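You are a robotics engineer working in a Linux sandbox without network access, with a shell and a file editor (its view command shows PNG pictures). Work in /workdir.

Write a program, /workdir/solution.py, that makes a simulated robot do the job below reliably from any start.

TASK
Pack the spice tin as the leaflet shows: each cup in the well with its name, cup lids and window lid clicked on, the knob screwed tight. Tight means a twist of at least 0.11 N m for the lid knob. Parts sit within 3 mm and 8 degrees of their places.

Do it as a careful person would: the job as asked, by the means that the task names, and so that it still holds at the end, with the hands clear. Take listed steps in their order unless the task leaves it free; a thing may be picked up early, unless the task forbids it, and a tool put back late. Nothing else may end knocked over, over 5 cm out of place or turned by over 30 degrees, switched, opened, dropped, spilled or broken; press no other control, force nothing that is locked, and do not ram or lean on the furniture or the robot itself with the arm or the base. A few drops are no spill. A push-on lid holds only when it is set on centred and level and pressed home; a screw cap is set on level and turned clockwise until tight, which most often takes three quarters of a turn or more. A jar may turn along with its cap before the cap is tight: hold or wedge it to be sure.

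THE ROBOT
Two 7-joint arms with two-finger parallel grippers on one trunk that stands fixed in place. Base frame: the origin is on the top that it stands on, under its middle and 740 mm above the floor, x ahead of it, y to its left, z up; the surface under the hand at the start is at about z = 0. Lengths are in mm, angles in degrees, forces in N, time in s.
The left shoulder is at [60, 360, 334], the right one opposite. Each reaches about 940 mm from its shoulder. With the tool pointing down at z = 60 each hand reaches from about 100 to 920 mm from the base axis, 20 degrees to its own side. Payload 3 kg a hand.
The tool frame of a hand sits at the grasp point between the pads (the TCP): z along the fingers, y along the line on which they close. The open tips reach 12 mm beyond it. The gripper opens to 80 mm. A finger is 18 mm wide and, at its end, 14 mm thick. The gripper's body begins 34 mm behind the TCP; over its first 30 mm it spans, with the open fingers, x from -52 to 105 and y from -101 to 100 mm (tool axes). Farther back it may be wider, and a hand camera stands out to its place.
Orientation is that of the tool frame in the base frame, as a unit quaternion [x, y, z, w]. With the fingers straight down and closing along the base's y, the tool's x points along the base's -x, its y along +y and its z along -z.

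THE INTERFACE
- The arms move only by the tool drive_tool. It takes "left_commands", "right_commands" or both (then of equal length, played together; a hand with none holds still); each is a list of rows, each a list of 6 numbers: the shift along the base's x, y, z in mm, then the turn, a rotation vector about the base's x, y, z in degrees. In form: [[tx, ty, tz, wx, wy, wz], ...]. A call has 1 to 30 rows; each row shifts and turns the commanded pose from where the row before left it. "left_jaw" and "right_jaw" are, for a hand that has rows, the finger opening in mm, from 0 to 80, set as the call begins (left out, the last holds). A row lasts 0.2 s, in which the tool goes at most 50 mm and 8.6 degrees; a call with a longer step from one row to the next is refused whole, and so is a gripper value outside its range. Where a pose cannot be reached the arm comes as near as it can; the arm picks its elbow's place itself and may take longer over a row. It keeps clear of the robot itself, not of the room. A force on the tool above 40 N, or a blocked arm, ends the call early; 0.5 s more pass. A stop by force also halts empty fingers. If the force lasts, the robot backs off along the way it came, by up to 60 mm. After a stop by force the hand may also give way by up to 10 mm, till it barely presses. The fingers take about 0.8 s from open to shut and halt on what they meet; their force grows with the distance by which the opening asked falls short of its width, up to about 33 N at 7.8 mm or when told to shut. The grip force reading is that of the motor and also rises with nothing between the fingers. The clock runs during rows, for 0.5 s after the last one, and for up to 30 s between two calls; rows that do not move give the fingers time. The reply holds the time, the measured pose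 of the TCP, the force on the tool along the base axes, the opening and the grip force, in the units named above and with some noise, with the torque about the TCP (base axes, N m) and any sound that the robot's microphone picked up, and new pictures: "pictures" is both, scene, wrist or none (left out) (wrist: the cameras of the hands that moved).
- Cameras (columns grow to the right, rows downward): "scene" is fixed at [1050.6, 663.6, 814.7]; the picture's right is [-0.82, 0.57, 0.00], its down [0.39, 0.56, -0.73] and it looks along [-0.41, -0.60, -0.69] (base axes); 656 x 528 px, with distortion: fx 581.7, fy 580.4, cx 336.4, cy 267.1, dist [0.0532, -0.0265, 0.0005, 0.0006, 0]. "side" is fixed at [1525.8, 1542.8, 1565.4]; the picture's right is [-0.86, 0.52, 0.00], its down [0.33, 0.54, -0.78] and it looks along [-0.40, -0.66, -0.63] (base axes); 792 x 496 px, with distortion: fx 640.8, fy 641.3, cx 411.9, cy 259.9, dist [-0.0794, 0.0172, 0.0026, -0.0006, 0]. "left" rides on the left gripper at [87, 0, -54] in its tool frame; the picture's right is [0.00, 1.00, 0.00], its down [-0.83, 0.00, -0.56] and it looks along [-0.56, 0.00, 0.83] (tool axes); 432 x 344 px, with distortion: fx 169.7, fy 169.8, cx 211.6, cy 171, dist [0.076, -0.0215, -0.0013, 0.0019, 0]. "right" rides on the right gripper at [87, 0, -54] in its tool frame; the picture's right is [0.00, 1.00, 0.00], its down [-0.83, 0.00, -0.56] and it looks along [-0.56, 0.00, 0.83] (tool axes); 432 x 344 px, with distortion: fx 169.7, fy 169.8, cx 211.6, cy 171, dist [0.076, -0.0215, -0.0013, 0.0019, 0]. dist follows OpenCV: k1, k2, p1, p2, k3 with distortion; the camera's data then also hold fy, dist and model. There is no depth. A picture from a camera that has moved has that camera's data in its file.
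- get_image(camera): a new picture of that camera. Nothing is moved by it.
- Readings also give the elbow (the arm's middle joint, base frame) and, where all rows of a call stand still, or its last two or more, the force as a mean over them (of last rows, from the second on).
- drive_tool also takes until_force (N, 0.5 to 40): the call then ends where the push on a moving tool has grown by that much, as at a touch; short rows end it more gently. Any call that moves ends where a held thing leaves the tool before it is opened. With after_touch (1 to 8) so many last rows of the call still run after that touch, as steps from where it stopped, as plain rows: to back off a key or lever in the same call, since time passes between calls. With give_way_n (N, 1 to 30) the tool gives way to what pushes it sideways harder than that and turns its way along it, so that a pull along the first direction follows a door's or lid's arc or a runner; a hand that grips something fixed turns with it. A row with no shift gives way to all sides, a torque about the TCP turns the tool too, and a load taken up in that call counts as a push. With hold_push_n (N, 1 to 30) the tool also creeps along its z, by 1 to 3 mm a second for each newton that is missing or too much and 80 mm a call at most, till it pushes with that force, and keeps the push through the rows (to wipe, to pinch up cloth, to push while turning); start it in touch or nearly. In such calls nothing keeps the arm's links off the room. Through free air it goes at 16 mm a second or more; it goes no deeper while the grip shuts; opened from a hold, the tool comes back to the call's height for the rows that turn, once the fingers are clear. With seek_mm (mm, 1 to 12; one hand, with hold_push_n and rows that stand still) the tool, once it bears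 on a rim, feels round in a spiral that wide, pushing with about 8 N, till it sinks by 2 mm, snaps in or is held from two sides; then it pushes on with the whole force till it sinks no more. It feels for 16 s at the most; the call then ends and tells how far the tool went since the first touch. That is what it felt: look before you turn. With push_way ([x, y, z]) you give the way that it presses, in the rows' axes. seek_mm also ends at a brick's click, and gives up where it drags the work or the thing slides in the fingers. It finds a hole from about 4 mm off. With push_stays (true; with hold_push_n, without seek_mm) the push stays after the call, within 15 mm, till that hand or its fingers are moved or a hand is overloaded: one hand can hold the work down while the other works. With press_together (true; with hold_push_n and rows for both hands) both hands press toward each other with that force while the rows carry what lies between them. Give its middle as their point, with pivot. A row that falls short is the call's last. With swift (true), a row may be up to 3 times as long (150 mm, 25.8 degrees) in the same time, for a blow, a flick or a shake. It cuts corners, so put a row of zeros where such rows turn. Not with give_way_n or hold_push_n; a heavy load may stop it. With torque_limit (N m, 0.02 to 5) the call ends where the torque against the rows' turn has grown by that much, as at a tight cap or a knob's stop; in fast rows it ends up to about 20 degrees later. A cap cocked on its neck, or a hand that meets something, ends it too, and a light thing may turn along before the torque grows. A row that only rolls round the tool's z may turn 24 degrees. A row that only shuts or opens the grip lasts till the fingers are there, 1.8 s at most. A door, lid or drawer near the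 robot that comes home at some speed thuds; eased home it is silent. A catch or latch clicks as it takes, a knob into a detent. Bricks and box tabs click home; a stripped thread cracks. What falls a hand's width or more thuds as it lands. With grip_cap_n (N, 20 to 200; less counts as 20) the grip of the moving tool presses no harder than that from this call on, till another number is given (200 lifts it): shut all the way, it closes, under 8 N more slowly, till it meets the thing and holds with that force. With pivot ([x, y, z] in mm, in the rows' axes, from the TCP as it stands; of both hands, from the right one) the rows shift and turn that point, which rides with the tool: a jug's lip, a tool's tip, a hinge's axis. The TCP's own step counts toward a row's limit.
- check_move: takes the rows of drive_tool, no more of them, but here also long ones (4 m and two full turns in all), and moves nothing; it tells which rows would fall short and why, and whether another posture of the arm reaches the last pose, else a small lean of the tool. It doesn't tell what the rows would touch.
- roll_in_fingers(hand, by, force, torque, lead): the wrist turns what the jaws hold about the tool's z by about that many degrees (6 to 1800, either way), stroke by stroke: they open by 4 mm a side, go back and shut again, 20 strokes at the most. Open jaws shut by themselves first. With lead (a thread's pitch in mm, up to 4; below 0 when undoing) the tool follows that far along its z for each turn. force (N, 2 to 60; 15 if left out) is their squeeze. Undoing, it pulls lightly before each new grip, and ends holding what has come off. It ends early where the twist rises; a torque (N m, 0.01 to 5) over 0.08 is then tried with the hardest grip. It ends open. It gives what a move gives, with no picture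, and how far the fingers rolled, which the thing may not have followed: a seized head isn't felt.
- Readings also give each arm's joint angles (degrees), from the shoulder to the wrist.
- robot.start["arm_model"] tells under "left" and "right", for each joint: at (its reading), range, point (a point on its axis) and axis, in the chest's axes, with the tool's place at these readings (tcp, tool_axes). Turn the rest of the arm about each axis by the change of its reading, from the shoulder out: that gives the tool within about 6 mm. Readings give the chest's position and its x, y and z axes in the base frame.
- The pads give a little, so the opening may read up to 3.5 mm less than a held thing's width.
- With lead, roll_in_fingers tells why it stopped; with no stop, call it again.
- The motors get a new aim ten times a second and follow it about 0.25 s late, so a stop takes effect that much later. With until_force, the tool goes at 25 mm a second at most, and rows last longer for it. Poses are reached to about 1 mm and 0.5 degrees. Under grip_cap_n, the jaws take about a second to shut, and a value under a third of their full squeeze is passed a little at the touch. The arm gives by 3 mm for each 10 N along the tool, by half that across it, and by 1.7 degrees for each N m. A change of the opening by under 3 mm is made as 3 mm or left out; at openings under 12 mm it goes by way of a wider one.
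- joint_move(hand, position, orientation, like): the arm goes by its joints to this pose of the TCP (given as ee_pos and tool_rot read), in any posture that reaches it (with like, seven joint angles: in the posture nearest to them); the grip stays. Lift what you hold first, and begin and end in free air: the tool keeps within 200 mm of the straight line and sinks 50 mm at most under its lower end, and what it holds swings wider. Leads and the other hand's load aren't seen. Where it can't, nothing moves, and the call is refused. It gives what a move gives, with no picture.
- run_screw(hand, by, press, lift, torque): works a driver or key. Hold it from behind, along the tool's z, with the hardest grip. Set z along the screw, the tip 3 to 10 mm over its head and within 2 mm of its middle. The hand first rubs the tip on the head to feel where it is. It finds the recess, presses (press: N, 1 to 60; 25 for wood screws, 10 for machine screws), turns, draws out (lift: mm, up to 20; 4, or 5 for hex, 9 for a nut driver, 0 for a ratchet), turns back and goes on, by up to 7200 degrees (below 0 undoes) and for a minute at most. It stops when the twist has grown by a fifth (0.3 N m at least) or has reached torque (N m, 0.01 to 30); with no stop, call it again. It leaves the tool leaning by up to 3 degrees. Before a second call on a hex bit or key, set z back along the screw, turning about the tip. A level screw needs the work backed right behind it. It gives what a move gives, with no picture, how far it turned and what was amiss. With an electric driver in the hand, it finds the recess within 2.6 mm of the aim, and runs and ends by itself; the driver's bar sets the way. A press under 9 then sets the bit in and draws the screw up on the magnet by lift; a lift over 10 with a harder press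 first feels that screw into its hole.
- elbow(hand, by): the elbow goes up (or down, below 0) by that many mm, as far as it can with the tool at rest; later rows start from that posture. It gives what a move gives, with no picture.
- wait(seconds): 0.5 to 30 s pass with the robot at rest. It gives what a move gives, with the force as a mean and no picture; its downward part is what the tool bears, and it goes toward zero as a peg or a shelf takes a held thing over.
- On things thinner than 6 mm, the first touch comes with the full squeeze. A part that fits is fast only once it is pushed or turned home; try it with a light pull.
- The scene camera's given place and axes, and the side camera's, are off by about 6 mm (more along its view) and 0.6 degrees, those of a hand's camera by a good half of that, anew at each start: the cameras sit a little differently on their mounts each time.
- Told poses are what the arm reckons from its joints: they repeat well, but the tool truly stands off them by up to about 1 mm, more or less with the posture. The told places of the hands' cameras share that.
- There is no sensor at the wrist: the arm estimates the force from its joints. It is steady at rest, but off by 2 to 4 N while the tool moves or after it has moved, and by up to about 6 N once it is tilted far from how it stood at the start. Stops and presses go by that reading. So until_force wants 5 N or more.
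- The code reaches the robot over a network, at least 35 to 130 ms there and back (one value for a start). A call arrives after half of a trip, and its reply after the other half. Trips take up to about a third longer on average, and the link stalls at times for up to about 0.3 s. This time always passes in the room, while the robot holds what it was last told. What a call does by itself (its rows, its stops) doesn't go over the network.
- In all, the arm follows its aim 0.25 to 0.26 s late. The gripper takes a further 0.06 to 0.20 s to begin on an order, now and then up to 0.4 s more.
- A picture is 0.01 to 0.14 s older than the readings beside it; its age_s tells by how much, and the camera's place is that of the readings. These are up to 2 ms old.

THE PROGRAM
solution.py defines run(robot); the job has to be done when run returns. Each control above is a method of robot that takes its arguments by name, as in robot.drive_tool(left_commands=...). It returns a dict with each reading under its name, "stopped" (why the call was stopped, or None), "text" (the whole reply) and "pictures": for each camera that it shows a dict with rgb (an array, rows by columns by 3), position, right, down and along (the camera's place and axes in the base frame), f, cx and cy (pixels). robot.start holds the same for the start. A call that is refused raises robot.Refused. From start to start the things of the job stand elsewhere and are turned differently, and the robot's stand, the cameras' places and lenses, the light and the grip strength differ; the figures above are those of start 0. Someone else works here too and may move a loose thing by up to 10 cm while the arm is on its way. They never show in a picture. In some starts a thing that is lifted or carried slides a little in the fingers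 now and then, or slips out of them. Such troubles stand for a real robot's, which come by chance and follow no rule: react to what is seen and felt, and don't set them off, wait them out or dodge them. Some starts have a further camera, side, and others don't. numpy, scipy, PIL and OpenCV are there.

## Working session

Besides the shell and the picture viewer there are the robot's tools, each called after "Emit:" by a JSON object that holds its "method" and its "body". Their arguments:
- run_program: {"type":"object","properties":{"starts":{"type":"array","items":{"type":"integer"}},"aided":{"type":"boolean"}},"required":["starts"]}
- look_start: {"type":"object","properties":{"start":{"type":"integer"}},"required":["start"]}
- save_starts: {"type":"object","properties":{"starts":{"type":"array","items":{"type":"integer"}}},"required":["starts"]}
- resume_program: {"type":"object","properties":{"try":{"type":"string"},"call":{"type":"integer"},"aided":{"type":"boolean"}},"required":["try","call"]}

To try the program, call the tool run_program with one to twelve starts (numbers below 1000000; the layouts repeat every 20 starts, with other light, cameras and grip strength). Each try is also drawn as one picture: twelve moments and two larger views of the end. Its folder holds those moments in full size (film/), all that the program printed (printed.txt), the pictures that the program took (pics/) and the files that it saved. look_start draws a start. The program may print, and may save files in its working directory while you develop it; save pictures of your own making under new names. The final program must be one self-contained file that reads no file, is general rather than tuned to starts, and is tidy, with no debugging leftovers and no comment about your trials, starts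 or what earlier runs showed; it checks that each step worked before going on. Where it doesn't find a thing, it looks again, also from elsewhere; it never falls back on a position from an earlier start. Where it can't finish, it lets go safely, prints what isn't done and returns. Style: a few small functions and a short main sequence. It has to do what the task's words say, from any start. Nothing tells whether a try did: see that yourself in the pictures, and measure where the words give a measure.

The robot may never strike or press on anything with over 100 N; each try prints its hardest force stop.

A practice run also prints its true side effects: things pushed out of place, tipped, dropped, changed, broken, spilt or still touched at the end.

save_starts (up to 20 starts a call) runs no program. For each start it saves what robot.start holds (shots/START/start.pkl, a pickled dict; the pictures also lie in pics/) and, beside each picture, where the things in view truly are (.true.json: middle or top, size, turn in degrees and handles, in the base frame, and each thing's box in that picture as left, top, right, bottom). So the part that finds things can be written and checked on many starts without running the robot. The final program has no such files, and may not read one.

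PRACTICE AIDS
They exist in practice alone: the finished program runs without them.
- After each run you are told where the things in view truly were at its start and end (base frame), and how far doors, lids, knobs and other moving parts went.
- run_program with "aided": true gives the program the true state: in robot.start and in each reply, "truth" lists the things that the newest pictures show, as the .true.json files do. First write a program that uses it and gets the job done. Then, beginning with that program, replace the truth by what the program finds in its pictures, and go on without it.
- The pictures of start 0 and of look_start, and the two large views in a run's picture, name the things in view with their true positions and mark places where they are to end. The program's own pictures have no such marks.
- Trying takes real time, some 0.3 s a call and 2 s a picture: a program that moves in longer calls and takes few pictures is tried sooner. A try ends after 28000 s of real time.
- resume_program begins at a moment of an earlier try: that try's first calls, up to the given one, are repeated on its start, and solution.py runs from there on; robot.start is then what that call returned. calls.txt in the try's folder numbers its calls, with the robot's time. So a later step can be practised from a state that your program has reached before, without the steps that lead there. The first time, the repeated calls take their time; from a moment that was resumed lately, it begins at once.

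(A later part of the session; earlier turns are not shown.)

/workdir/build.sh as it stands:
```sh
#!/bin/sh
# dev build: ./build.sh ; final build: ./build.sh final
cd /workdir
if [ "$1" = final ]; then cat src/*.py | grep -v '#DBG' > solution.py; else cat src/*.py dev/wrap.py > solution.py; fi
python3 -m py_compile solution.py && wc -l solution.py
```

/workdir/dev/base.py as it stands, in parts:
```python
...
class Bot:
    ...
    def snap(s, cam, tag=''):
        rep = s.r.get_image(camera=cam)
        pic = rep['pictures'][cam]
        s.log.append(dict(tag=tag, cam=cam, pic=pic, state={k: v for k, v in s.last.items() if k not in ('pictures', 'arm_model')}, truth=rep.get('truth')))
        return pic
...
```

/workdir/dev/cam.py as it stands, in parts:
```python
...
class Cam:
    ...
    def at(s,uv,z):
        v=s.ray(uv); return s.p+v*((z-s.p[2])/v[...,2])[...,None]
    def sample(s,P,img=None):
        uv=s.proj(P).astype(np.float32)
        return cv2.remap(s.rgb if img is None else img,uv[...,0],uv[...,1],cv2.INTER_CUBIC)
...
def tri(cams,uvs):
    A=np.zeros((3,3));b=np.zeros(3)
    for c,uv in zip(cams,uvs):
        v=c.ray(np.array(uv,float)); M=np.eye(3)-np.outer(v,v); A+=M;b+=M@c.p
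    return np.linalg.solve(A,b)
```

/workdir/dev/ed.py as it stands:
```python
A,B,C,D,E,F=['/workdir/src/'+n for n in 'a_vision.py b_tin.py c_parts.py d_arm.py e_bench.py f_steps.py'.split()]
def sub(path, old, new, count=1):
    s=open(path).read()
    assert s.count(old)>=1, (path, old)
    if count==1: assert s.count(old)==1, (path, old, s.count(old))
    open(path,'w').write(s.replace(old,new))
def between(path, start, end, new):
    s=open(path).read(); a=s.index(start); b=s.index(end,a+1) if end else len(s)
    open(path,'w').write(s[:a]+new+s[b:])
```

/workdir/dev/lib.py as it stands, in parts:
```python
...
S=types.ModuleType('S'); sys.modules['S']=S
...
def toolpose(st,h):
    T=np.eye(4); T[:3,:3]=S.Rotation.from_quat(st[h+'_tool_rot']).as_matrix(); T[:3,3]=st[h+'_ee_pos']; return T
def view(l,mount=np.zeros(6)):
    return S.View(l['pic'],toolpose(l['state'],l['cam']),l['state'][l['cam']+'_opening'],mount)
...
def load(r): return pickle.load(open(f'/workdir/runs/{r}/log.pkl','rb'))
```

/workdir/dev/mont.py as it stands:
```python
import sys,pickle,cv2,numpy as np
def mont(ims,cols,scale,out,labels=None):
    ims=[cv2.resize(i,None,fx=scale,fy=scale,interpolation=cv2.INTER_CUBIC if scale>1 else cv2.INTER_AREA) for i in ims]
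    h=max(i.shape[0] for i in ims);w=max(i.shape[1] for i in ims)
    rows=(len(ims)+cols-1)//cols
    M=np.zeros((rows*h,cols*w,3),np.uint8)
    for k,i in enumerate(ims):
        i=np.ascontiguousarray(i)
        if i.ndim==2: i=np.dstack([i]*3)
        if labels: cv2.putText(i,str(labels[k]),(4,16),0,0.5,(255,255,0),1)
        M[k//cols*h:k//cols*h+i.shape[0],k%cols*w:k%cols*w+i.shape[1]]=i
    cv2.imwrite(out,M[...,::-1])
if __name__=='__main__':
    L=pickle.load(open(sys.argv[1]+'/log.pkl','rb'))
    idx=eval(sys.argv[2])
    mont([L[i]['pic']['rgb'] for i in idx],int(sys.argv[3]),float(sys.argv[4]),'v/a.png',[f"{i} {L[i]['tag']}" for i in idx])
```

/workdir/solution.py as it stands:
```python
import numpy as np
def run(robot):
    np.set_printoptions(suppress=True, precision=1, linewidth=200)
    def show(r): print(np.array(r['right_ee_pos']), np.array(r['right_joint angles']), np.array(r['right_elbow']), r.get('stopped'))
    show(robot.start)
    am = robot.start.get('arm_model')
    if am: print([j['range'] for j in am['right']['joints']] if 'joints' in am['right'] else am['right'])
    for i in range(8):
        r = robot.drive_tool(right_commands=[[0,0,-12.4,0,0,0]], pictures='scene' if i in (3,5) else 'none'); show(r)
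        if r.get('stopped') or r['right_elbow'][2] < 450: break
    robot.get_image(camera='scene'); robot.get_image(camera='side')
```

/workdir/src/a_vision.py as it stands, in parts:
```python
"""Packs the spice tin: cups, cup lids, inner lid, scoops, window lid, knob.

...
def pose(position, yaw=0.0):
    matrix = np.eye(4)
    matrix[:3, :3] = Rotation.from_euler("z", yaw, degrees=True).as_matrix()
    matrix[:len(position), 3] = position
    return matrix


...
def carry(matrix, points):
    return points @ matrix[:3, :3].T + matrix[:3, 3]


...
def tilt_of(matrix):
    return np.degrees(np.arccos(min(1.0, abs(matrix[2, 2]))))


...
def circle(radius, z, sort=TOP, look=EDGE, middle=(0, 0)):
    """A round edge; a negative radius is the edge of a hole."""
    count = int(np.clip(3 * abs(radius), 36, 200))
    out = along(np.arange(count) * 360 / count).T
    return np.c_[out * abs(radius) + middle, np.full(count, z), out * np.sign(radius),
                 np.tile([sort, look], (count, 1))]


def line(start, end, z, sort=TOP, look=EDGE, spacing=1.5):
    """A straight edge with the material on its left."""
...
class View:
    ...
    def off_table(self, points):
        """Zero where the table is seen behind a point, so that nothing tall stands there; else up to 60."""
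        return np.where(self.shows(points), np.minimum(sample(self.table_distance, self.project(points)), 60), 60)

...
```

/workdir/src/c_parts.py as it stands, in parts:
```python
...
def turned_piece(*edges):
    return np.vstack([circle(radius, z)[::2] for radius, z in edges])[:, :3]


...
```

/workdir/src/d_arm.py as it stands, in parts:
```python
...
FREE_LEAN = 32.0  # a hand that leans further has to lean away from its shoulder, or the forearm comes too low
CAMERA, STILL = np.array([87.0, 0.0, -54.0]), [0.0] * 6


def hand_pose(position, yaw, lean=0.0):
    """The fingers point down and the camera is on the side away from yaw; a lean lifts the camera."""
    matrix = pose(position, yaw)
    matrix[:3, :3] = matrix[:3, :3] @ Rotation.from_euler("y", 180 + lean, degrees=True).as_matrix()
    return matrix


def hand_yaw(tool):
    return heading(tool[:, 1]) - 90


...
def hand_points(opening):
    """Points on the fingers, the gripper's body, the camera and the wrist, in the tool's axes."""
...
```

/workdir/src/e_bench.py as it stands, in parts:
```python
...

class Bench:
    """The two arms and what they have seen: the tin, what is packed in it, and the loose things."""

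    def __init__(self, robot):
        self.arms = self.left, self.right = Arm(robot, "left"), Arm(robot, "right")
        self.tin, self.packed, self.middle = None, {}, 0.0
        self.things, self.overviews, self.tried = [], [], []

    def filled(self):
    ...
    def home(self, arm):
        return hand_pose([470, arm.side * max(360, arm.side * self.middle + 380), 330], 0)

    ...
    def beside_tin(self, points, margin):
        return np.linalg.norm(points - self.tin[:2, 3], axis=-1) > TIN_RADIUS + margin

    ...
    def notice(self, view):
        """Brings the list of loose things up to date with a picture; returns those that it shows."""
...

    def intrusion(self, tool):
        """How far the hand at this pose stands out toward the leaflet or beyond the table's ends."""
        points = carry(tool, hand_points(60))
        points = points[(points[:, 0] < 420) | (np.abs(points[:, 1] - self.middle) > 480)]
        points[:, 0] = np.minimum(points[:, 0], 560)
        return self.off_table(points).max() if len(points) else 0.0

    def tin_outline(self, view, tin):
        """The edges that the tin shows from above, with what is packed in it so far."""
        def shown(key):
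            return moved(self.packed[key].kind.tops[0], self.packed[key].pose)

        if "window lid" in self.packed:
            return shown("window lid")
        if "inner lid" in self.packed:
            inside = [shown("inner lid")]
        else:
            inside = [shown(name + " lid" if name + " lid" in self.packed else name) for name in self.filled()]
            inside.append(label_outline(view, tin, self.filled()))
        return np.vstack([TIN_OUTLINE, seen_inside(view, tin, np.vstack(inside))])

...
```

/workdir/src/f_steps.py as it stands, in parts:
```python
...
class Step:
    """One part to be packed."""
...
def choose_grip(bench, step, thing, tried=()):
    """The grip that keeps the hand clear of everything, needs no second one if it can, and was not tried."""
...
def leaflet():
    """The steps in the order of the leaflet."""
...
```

View /workdir/dev/m1.png

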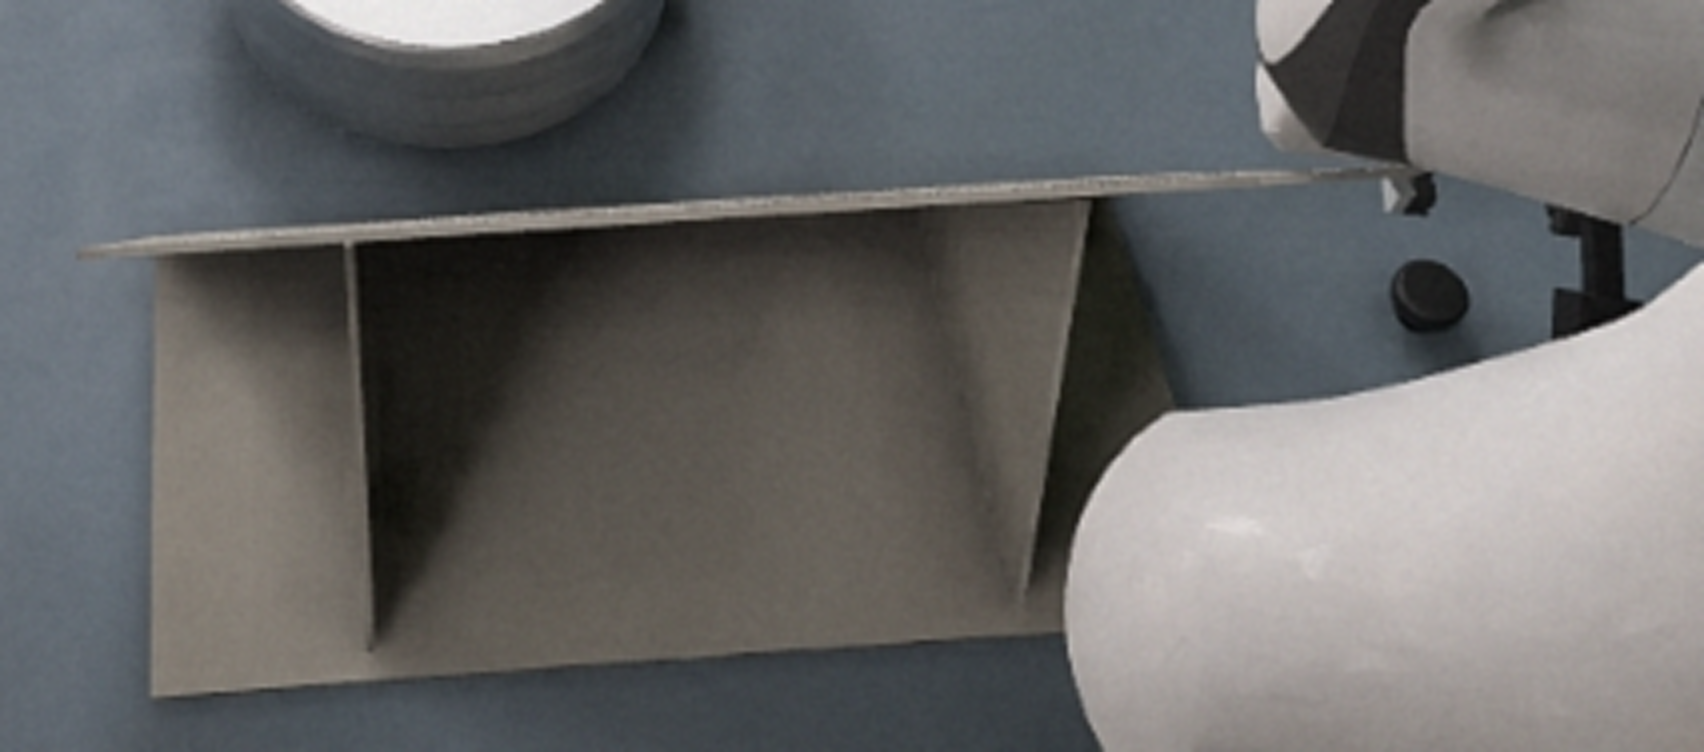

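View /workdir/dev/m2.png

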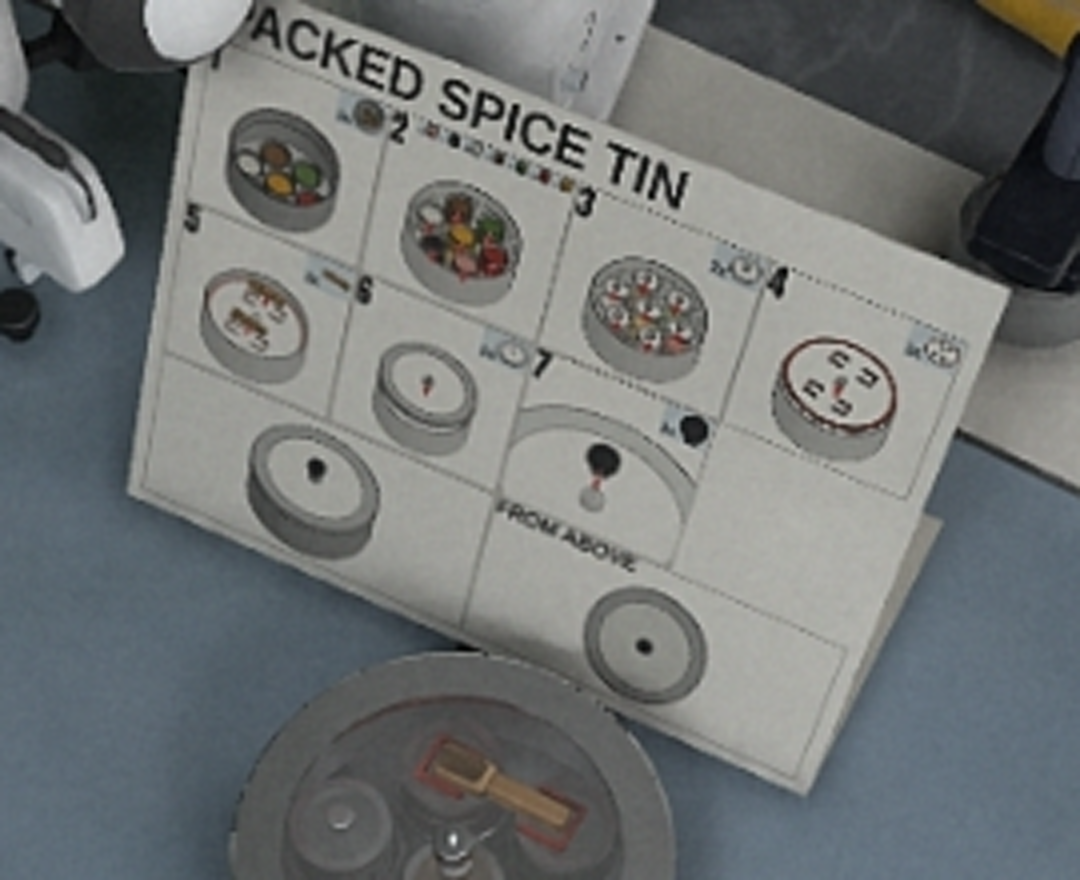

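```bash
cd /workdir && cat > dev/t.py <<'E'
from lib import *
from cam import *
import json
def C(p):
    d=json.load(open(p+'.json')); d['rgb']=cv2.imread(p+'.png')[...,::-1].copy(); return Cam(d)
a,b=C('runs/048_start56/pics/730_scene'),C('runs/048_start56/pics/731_side')
A=lambda u,v:((u+.5)/4-.5+230,(v+.5)/4-.5+340); B=lambda u,v:((u+.5)/4-.5+290,(v+.5)/4-.5)
tl=tri([a,b],[A(76,255),B(1008,288)]); print('top left',tl)
print('foot left',b.at(np.array(B(806,796)),2),'foot right',b.at(np.array(B(128,494)),2))
print('back left',a.at(np.array(A(151,696)),2), b.at(np.array(B(942,522)),2))
print('top right?',a.at(np.array(A(1405,168)),tl[2]))
ims=[]
for s in range(20):
    st=pickle.load(open(f'shots/{s}/start.pkl','rb'))
    tin=[t for f in glob.glob(f'shots/{s}/pics/*.true.json') for t in (lambda d:d if isinstance(d,list) else d['things'])(json.load(open(f))) if t['name']=='spice tin'][0]['centre']
    cams=[Cam(p) for k,p in st['pictures'].items() if k in('scene','side')]
    c=max(cams,key=lambda c:min(c.p[0],700)-0.1*np.linalg.norm(c.p-tin))
    X,Y=np.meshgrid(np.arange(140,460.),np.arange(-400,400.),indexing='ij')
    im=c.sample(np.dstack([X,Y+tin[1],0*X])).copy()
    for y in range(0,800,100): cv2.line(im,(y,0),(y,320),(0,255,0),1)
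    for x in (200,300,400): cv2.line(im,(0,x-140),(800,x-140),(0,255,0),1)
    cv2.putText(im,f'{s} tin {tin[:2]}',(5,310),0,0.9,(255,255,0),2)
    ims.append(cv2.resize(im,None,fx=.6,fy=.6,interpolation=cv2.INTER_AREA))
cv2.imwrite('dev/m1.png',np.vstack([np.hstack(ims[i:i+4]) for i in range(0,20,4)])[...,::-1])
E
python3 dev/t.py
```

```text
top left [213.37  31.35 260.23]
foot left [367.69  39.8    2.  ] foot right [ 395.27 -380.64    2.  ]
back left [168.39  30.9    2.  ] [176.98  27.26   2.  ]
top right? [ 241.89 -385.    260.23]
```

View /workdir/dev/m1.png

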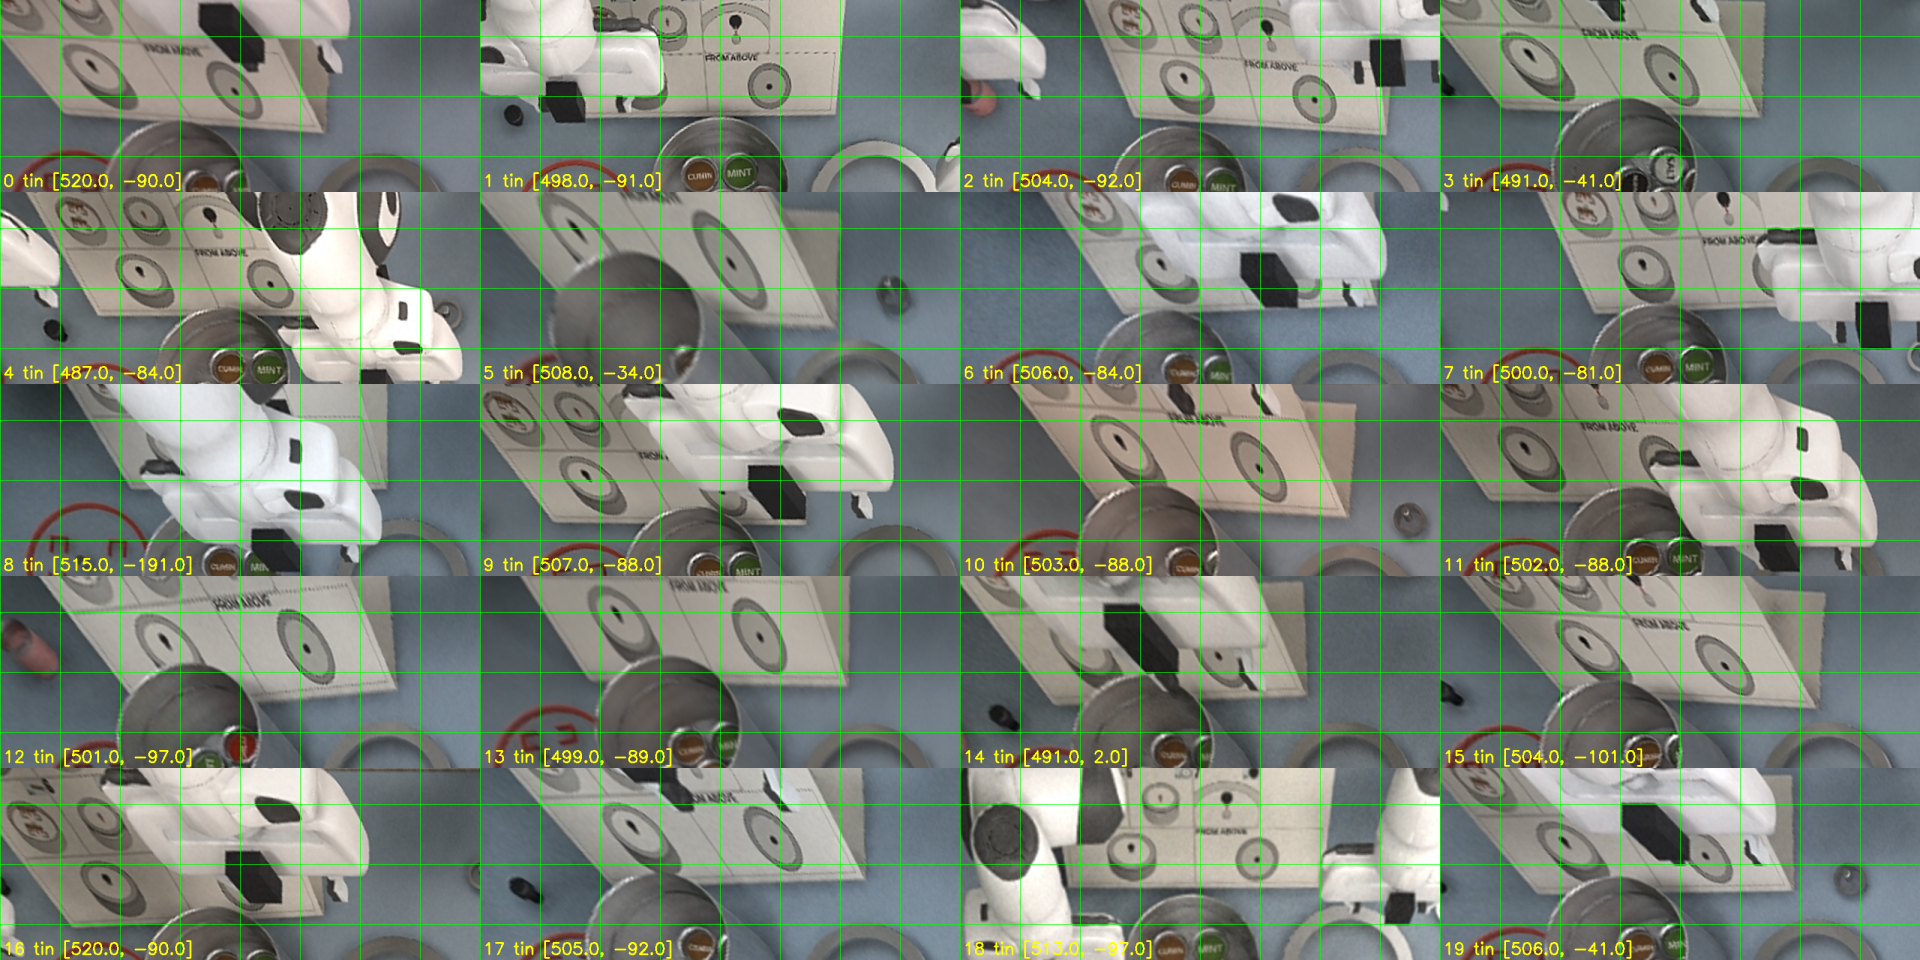

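```bash
cd /workdir && cat > dev/fk.py <<'E'
from lib import *
AM=pickle.load(open('/workdir/shots/16/start.pkl','rb'))['arm_model']
def fk(h,q):
    m=AM[h]; T=np.eye(4); T[2,3]=334.1; out=[]
    for at,p,a,v in zip(m['at'],m['point'],m['axis'],q):
        p=np.array(p,float); a=np.array(a,float)/np.linalg.norm(a)
        out.append((S.carry(T,p),T[:3,:3]@a))
        M=np.eye(4); M[:3,:3]=S.Rotation.from_rotvec(a*(v-at),degrees=True).as_matrix(); M[:3,3]=p-M[:3,:3]@p; T=T@M
    return out,S.carry(T,np.array(m['tcp']))
E
cat > dev/t.py <<'E'
from fk import *
o,t=fk('right',[-11.1,-6.8,-19.,172.9,-9.3,13.7,-11.3]); print(t,o[5],o[4])
W,a=o[5]; d=np.array([242,-388,260])-W; print('along',d@a,'radial',np.linalg.norm(d-a*(d@a)))
rows=[]
for r in '019_start32 022_start36 022_start39 025_start45 040_start46 041_start46 042_start46 044_start54 044_start55 039_start44 018_start33'.split():
    for l in load(r):
        h=l['cam']; T=toolpose(l['state'],h); o,t=fk(h,l['state'][h+'_joint angles']); W,a=o[5]
        sh=np.array([60,360*(1 if h=='left' else -1),334.]); z=T[:3,2]; P=T[:3,3]-207*z
        u=P-sh; u[2]=0; dist=np.linalg.norm(u); u=u-z*(u@z); u/=np.linalg.norm(u)
        W1=P-88*u; a1=np.cross(u,z)
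        rows.append((dist,S.tilt_of(T),h=='left',*(W+120*a-W1-120*a1),*l['state'][h+'_joint angles']))
rows=np.array(rows)
for lo,hi in((0,330),(330,380),(380,450),(450,550),(550,900)):
  for lean in (0,1):
    m=(rows[:,0]>lo)&(rows[:,0]<hi)&((rows[:,1]>12)==lean); e=np.linalg.norm(rows[m,3:6],axis=1)
    if m.any(): print(lo,hi,lean,m.sum(),np.percentile(e,[50,90,100]))
print(rows[(rows[:,0]<370)].round())
E
python3 dev/t.py
```

```text
[ 330.49 -498.62   96.39] (array([ 248.24, -467.15,  303.42]), array([0.36, 0.93, 0.  ])) (array([ 248.24, -467.15,  303.42]), array([ 0.22, -0.08, -0.97]))
along 71.68595617474593 radial 55.231354728769816
0 330 0 17 [91.35 92.56 94.31]
0 330 1 2 [21.58 24.2  24.85]
330 380 0 13 [ 59.67 107.91 116.34]
380 450 0 8 [20.42 73.47 88.12]
380 450 1 2 [ 8.38 10.54 11.08]
450 550 0 191 [ 35.77  93.67 124.82]
450 550 1 56 [11.56 15.95 43.04]
550 900 0 438 [25.8  68.01 97.95]
550 900 1 2 [30.81 32.14 32.47]
[[ 323.   25.    0.  -15.   -7.    7.  -13.  -16.   -2.  168.   -9.   52.   -8.]
 [ 323.   25.    0.  -20.  -11.    9.  -13.    2.   -3.  168.  -11.   35.   -5.]
 [ 318.    0.    0.   29.    7.    0.  -39.  -16.   26.  170.   17.   24.  -79.]
 [ 319.    0.    0.  -40.  -22.    1.  -44.    7.   20.  168.  -25.    6.  -49.]
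 [ 280.    0.    1.   91.   -1.    0.   64.  -35.  -62.  174.  -55.   38. -125.]
 [ 281.    0.    1.   94.   -2.   -0.   66.  -36.  -65.  173.  -57.   39. -124.]
 [ 280.    0.    1.   91.   -2.    0.   64.  -35.  -62.  174.  -55.   38. -125.]
 [ 280.    0.    1.   93.   -2.    0.   65.  -35.  -63.  174.  -56.   39. -124.]
 [ 279.    0.    1.   92.   -3.    0.   65.  -35.  -63.  174.  -56.   38. -124.]
 [ 279.    0.    1.   90.   -2.    0.   64.  -34.  -62.  174.  -54.   38. -125.]
 [ 280.    0.    1.   90.   -2.    0.   64.  -34.  -62.  174.  -54.   38. -125.]
 [ 280.    0.    1.   92.   -2.   -0.   65.  -34.  -63.  174.  -55.   38. -125.]
 [ 280.    0.    1.   91.   -1.   -0.   64.  -35.  -63.  174.  -55.   38. -125.]
 [ 279.    0.    1.   92.   -2.    0.   64.  -35.  -62.  174.  -55.   38. -125.]
 [ 279.    0.    1.   91.   -2.    0.   64.  -34.  -62.  174.  -55.   38. -125.]
 [ 278.    0.    1.   92.   -2.    1.   64.  -34.  -62.  174.  -55.   37. -125.]
 [ 279.    0.    1.   91.   -2.    0.   64.  -35.  -62.  174.  -55.   38. -126.]
 [ 363.    0.    0.  -46.  -19.   -0. -146.   14.  116.  162.  -28.   28.   19.]
 [ 313.    0.    0.   48.   17.    0.  -39.  -24.   39.  170.   29.   32.   -7.]
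 [ 313.    0.    0.  -59.  -59.    0.  -40.   11.   21.  166.  -45.    5.   45.]
 [ 369.    0.    0.   52.   26.   -0.  -44.  -28.   50.  158.   31.   45.  -22.]
 [ 347.    0.    0.   53.   28.   -0.  -45.  -20.   56.  164.   33.   32.  -23.]
 [ 346.    0.    0.   40.   23.   -0.  -38.  -18.   48.  165.   26.   30.  -88.]
 [ 345.    0.    0.   35.   21.    0.  -32.  -17.   41.  165.   23.   29. -156.]
 [ 332.    0.    0.  113.   29.    0.  -66.  -53.   80.  162.   68.   58.  -46.]
 [ 333.    0.    0.  100.   30.   -0.  -62.  -42.   76.  163.   60.   49. -111.]
 [ 332.    0.    0.   82.   30.    0.  -56.  -31.   68.  165.   50.   39. -174.]]
```

```bash
cd /workdir && cp -r src dev/src_ctx7_end && cd dev && python3 - <<'E'
from ed import *
between(E,'    def intrusion(self, tool):','    def tin_outline','''    def intrusion(self, tool):
        """How far the hand at this pose, or the forearm's end on any side of it, juts into the leaflet or off the table."""
        hand = carry(tool, hand_points(60))
        hand = hand[(hand[:, 0] < 420) | (np.abs(hand[:, 1] - self.middle) > 480)]
        hand[:, 0] = np.minimum(hand[:, 0], 560)
        forearm = carry(tool, FOREARM_SWEEP)
        forearm = forearm[forearm[:, 2] < LEAFLET_TOP]
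        feet = forearm + forearm[:, 2:] * [LEAFLET_SLOPE, 0, -1]
        return max(weight * self.off_table(points).max() if len(points) else 0.0
                   for points, weight in ((hand, 1), (feet[feet[:, 0] < 420], 2)))

''')
sub(E,'class Bench:','LEAFLET_TOP, LEAFLET_SLOPE = 272.0, 0.55  # the standing leaflet leans back, away from the tin\n\n\nclass Bench:')
sub(D,'CAMERA, STILL = np.array([87.0, 0.0, -54.0]), [0.0] * 6\n','CAMERA, STILL = np.array([87.0, 0.0, -54.0]), [0.0] * 6\nFOREARM_SWEEP = turned_piece((150, -152), (180, -168), (192, -207))  # where the forearm may end, in the tool\'s axes\n')
E
cd /workdir && cat > dev/t.py <<'E'
from lib import *
class R: pass
def bench_of(r):
    L=load(r); rb=R(); rb.start=L[0]['state']; b=S.Bench(rb)
    b.tin=L[22]['tin']; b.middle=b.tin[1,3]
    for l in L[:22]:
        if l['state'][l['cam']+'_ee_pos'][2]>205 and l['state'][l['cam']+'_ee_pos'][2]<240 and l['mount'] is not None and np.any(l['mount']):
            v=view(l,l['mount']); b.overviews.append(v); b.notice(v)
    for a in b.arms: a.tool=b.home(a)
    return b
if __name__=='__main__':
  ims=[]
  for r in '019_start32 022_start36 022_start39 025_start45 040_start46 044_start54 044_start55 018_start33'.split():
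    b=bench_of(r); print(r,len(b.overviews),len(b.things))
    X,Y=np.meshgrid(np.arange(140,460.,2),np.arange(-700,600.,2),indexing='ij')
    im=cv2.applyColorMap((b.off_table(np.dstack([X,Y,0*X]))*4).astype(np.uint8),cv2.COLORMAP_JET)
    for t in b.things:
        cv2.circle(im,(int(t.pose[1,3]+700)//2,int(t.pose[0,3]-140)//2),int(t.kind.radius/2),(255,255,255),1)
        step=[s for s in S.leaflet() if s.wanted==t.name][0]; step=S.Step(step.key,step.kind,step.wanted,None,step.seat,step.entry)
        out=[]
        for top in (0,272):
            S.LEAFLET_TOP=top; g=S.choose_grip(b,step,t); S.LEAFLET_TOP=272
            out.append((g.arm.name,round(S.hand_yaw(g.tool)),round(S.tilt_of(g.tool)),g.plain,round(float(b.intrusion(g.tool)))))
        if out[0]!=out[1] or out[0][-1] or t.pose[0,3]<440: print('  ',t.name,t.pose[:2,3].round(),*out)
    ims.append(im)
  cv2.imwrite('dev/m1.png',np.vstack([np.hstack(ims[i:i+2]) for i in range(0,8,2)]))
E
python3 dev/t.py
```

```text
019_start32 10 20
   cup lid [428. 436.] ('left', -90, 25, False, 25) ('left', -90, 25, False, 25)
   knob [ 610. -610.] ('right', 50, 25, False, 27) ('right', 50, 25, False, 27)
   rock salt [ 286. -435.] ('right', 0, 25, False, 60) ('right', 0, 25, False, 60)
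022_start36 10 20
   cup lid [302. 309.] ('left', -30, 25, False, 60) ('left', -30, 25, False, 60)
   chilli [ 597. -609.] ('right', 0, 0, True, 60) ('right', 0, 0, True, 60)
   knob [ 329. -498.] ('right', -10, 0, True, 60) ('right', -10, 0, True, 60)
022_start39 10 19
   cup lid [340. 267.] ('left', -40, 0, True, 60) ('left', -40, 0, True, 60)
   cup lid [355. 432.] ('left', 0, 25, False, 0) ('left', 0, 25, False, 0)
   knob [ 351. -412.] ('right', 30, 25, False, 0) ('right', 30, 25, False, 0)
   rock salt [ 383. -543.] ('right', 40, 25, False, 6) ('right', 40, 25, False, 6)
025_start45 10 20
   cup lid [324. 267.] ('left', -40, 0, True, 60) ('left', -40, 0, True, 60)
   cup lid [693. 499.] ('left', -10, 0, True, 60) ('left', -10, 0, True, 60)
   cup lid [579. 515.] ('left', 0, 0, True, 60) ('left', 0, 0, True, 60)
   rock salt [ 364. -454.] ('right', -50, 25, False, 3) ('right', -50, 25, False, 3)
   chilli [ 579. -598.] ('right', 0, 0, True, 60) ('right', 0, 0, True, 60)
   knob [ 718. -557.] ('right', 40, 25, False, 34) ('right', 40, 25, False, 34)
040_start46 10 19
   cup lid [573. 410.] ('left', 70, 0, True, 12) ('left', 70, 0, True, 12)
   chilli [ 685. -598.] ('right', 0, 0, True, 60) ('right', 0, 0, True, 60)
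044_start54 10 20
   cup lid [429. 541.] ('left', -90, 25, False, 31) ('left', -90, 25, False, 31)
   knob [ 379. -297.] ('right', 10, 25, False, 0) ('right', 10, 25, False, 0)
   rock salt [ 409. -400.] ('right', 10, 25, False, 0) ('right', 10, 25, False, 0)Traceback (most recent call last):
  File "/workdir/dev/t.py", line 22, in <module>
    S.LEAFLET_TOP=top; g=S.choose_grip(b,step,t); S.LEAFLET_TOP=272
                         ~~~~~~~~~~~~~^^^^^^^^^^
  File "main", line 1237, in choose_grip
S.Trouble: no hand can get at the scoop
```

View /workdir/dev/m1.png

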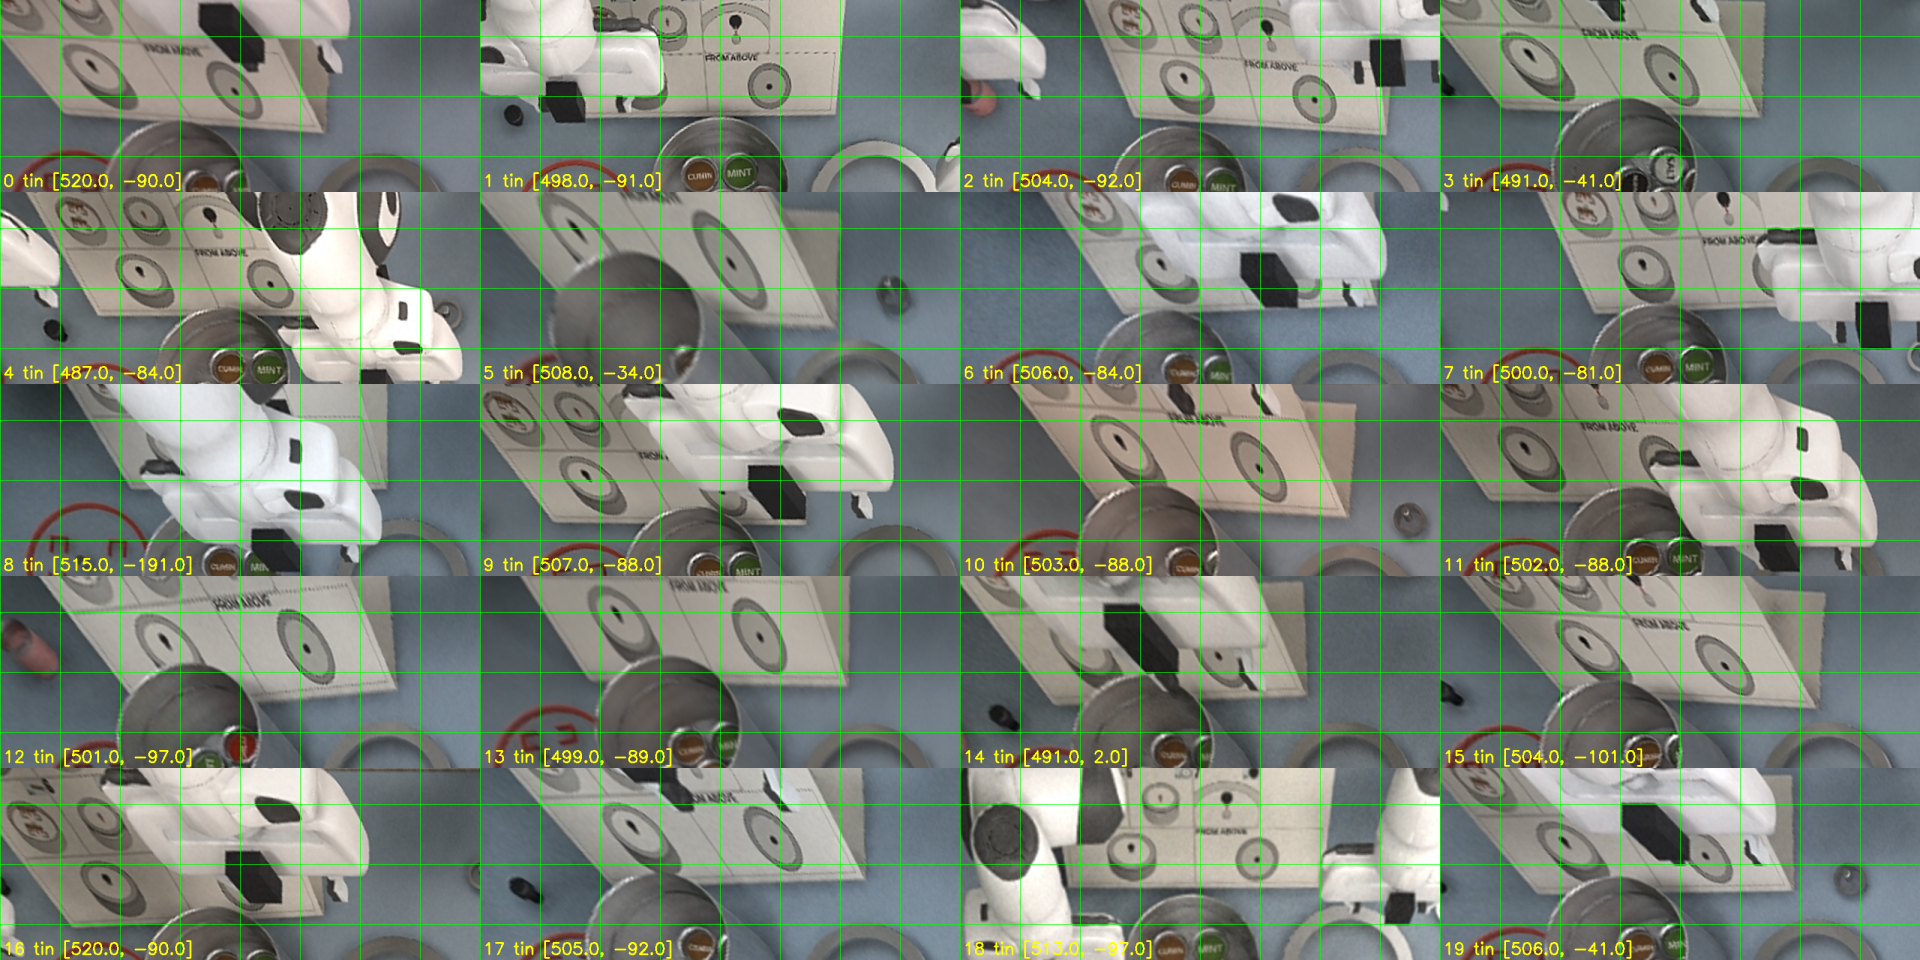

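```bash
cd /workdir/dev && python3 - <<'E'
from ed import *
between(E,'    def intrusion(self, tool):','    def tin_outline','''    def intrusion(self, tool):
        """How far the hand at this pose, or the forearm's end, juts into the leaflet or beyond the table's ends."""
        def feet(points):
            points = carry(tool, points)
            points = points[points[:, 2] < LEAFLET_TOP]
            return np.minimum(points + points[:, 2:] * [LEAFLET_SLOPE, 0, -1], [560, np.inf, 0])

        hand, forearm = feet(hand_points(60)), feet(FOREARM_SWEEP)
        hand = hand[(hand[:, 0] < 420) | (np.abs(hand[:, 1] - self.middle) > 480)]
        forearm = forearm[(forearm[:, 0] < 420) & (np.abs(forearm[:, 1] - self.middle) < 340)]
        return sum(self.off_table(points).max() for points in (hand, forearm) if len(points))

''')
E
cd /workdir && sed -i 's/^        step=\[s for/        if t.kind is S.SCOOP and t.pose[0,3]>440 and abs(t.pose[1,3]-b.middle)<400: continue\n        step=[s for/; s/for top in (0,272)/for top in (272,)/; s/out\[0\]!=out\[1\] or/out[0][2] or/' dev/t.py && cp dev/t.py dev/reach.py && python3 dev/reach.py; grep -n -A8 "def hand_points" dev/src_ctx5_b/d_arm.py; grep -n -A7 "def intrusion" dev/src_ctx5_b/e_bench.py
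```

```text
019_start32 10 20
   cup lid [428. 436.] ('left', -10, 0, True, 0)
   rock salt [ 286. -435.] ('right', 0, 25, False, 0)
   knob [ 630. -244.] ('right', 10, 25, False, 0)
022_start36 10 20
   cup lid [302. 309.] ('left', -30, 25, False, 0)
   knob [ 329. -498.] ('right', -10, 25, False, 0)
022_start39 10 19
   cup lid [340. 267.] ('left', -20, 0, True, 18)
   cup lid [355. 432.] ('left', 0, 0, True, 0)
   knob [ 351. -412.] ('right', 10, 0, True, 0)
   rock salt [ 383. -543.] ('right', -10, 0, True, 0)
025_start45 10 20
   cup lid [324. 267.] ('left', 0, 25, False, 0)
   rock salt [ 364. -454.] ('right', 0, 0, True, 0)
040_start46 10 19
044_start54 10 20
   cup lid [429. 541.] ('left', 0, 0, True, 0)
   knob [ 379. -297.] ('right', 0, 0, True, 9)
   rock salt [ 409. -400.] ('right', 10, 0, True, 0)
   knob [ 629. -142.] ('right', 10, 25, False, 0)
044_start55 10 19
   cup lid [396. 433.] ('left', -10, 0, True, 0)
   knob [ 349. -455.] ('right', 0, 0, True, 0)
018_start33 10 20
   cup lid [416. 360.] ('left', -20, 0, True, 0)
25:def hand_points(opening):
26-    """Points on the fingers, the gripper's body, the camera and the wrist, in the tool's axes."""
27-    fingers = [(x, side * (opening / 2 + y), z) for x in (-9, 9) for side in (-1, 1)
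28-               for y, z in ((0, 12.5), (14, 12.5), (14, 2), (20, -8), (26, -20))]
29-    body = [(side * x, y, z) for y in np.linspace(-102, 102, 13) for side in (-1, 1)
30-            for x, z in ((21, -34), (31, -52), (31, -78), (31, -104))]
31-    fittings = [(x, y, z) for y in (-22, 0, 22)
32-                for x, z in ((-52, -45), (-52, -70), (40, -62), (60, -62), (77, -53), (95, -49), (112, -62))]
33-    wrist = [(*(52 * along(yaw)), z) for yaw in range(0, 360, 45) for z in (-110, -150, -190)]
135:    def intrusion(self, tool):
136-        """How far the hand at this pose stands out toward the leaflet or beyond the table's ends."""
137-        points = carry(tool, hand_points(60))
138-        points = points[(points[:, 0] < 420) | (np.abs(points[:, 1] - self.middle) > 480)]
139-        points[:, 0] = np.minimum(points[:, 0], 560)
140-        return self.off_table(points).max() if len(points) else 0.0
141-
142-    def tin_outline(self, view, tin):
```

View /workdir/dev/m1.png

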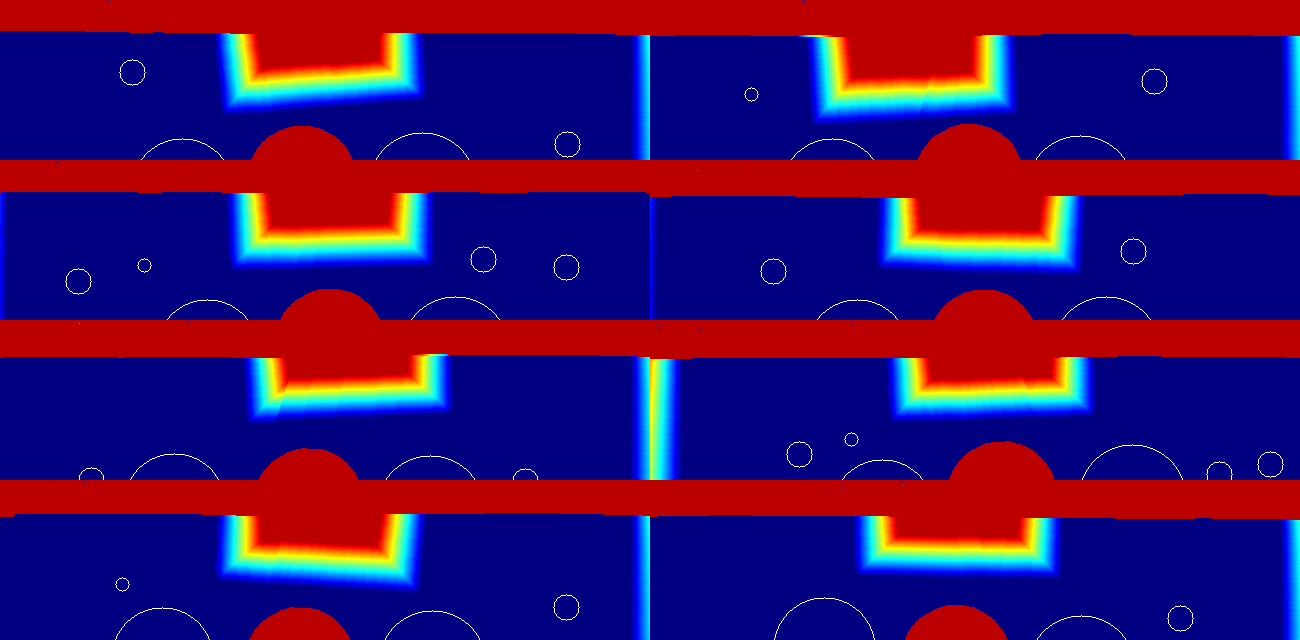

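```bash
cd /workdir/dev && python3 - <<'E'
from ed import *
between(E,'    def intrusion(self, tool):','    def tin_outline','''    def intrusion(self, tool):
        """How far the hand at this pose, or the forearm's end, juts into the leaflet or beyond the table's ends."""
        def feet(points):
            points = carry(tool, points)
            slid = np.minimum(points + points[:, 2:] * [LEAFLET_SLOPE, 0, -1], [560, np.inf, 0])
            return slid[(points[:, 2] < LEAFLET_TOP) & self.beside_tin(slid[:, :2], 10)]

        hand, forearm = feet(hand_points(60) * [1.15, 1.15, 1]), feet(FOREARM_SWEEP)
        hand = hand[(hand[:, 0] < 420) | (np.abs(hand[:, 1] - self.middle) > 480)]
        forearm = forearm[(forearm[:, 0] < 420) & (np.abs(forearm[:, 1] - self.middle) < 340)]
        return sum(weight * self.off_table(points).max() for points, weight in ((hand, 1), (forearm, 3)) if len(points))

''')
E
cd /workdir && cat >> dev/reach.py <<'E'
  for x in range(400,600,20): print(x,[round(float(b.intrusion(S.hand_pose([x,b.tin[1,3]+dy,40],yaw)))) for dy in (0,-60,60,-200) for yaw in (0,90,180)])
  print(b.tin[:2,3])
E
python3 dev/reach.py; ./build.sh
```

```text
019_start32 10 20
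   cup lid [428. 436.] ('left', -10, 0, True, 0)
   rock salt [ 286. -435.] ('right', 0, 25, False, 0)
   knob [ 630. -244.] ('right', 10, 25, False, 0)
022_start36 10 20
   cup lid [302. 309.] ('left', -30, 25, False, 0)
   knob [ 329. -498.] ('right', -10, 25, False, 0)
022_start39 10 19
   cup lid [340. 267.] ('left', 0, 25, False, 0)
   cup lid [355. 432.] ('left', 0, 0, True, 0)
   knob [ 351. -412.] ('right', 10, 0, True, 0)
   rock salt [ 383. -543.] ('right', -10, 0, True, 0)
025_start45 10 20
   cup lid [324. 267.] ('left', 10, 25, False, 0)
   rock salt [ 364. -454.] ('right', 0, 0, True, 0)
040_start46 10 19
044_start54 10 20
   cup lid [429. 541.] ('left', 0, 0, True, 0)
   knob [ 379. -297.] ('right', 30, 25, False, 0)
   rock salt [ 409. -400.] ('right', 10, 0, True, 0)
   knob [ 629. -142.] ('right', 10, 25, False, 0)
044_start55 10 19
   cup lid [396. 433.] ('left', -10, 0, True, 0)
   knob [ 349. -455.] ('right', 0, 0, True, 0)
018_start33 10 20
   cup lid [416. 360.] ('left', -20, 0, True, 0)
400 [8, 11, 3, 5, 8, 0, 8, 11, 2, 3, 6, 0]
420 [0, 0, 0, 0, 0, 0, 0, 0, 0, 0, 0, 0]
440 [0, 0, 0, 0, 0, 0, 0, 0, 0, 0, 0, 0]
460 [0, 0, 0, 0, 0, 0, 0, 0, 0, 0, 0, 0]
480 [0, 0, 0, 0, 0, 0, 0, 0, 0, 0, 0, 0]
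500 [0, 0, 0, 0, 0, 0, 0, 0, 0, 0, 0, 0]
520 [0, 0, 0, 0, 0, 0, 0, 0, 0, 0, 0, 0]
540 [0, 0, 0, 0, 0, 0, 0, 0, 0, 0, 0, 0]
560 [0, 0, 0, 0, 0, 0, 0, 0, 0, 0, 0, 0]
580 [0, 0, 0, 0, 0, 0, 0, 0, 0, 0, 0, 0]
[498.83 -88.64]
1802 solution.py
```

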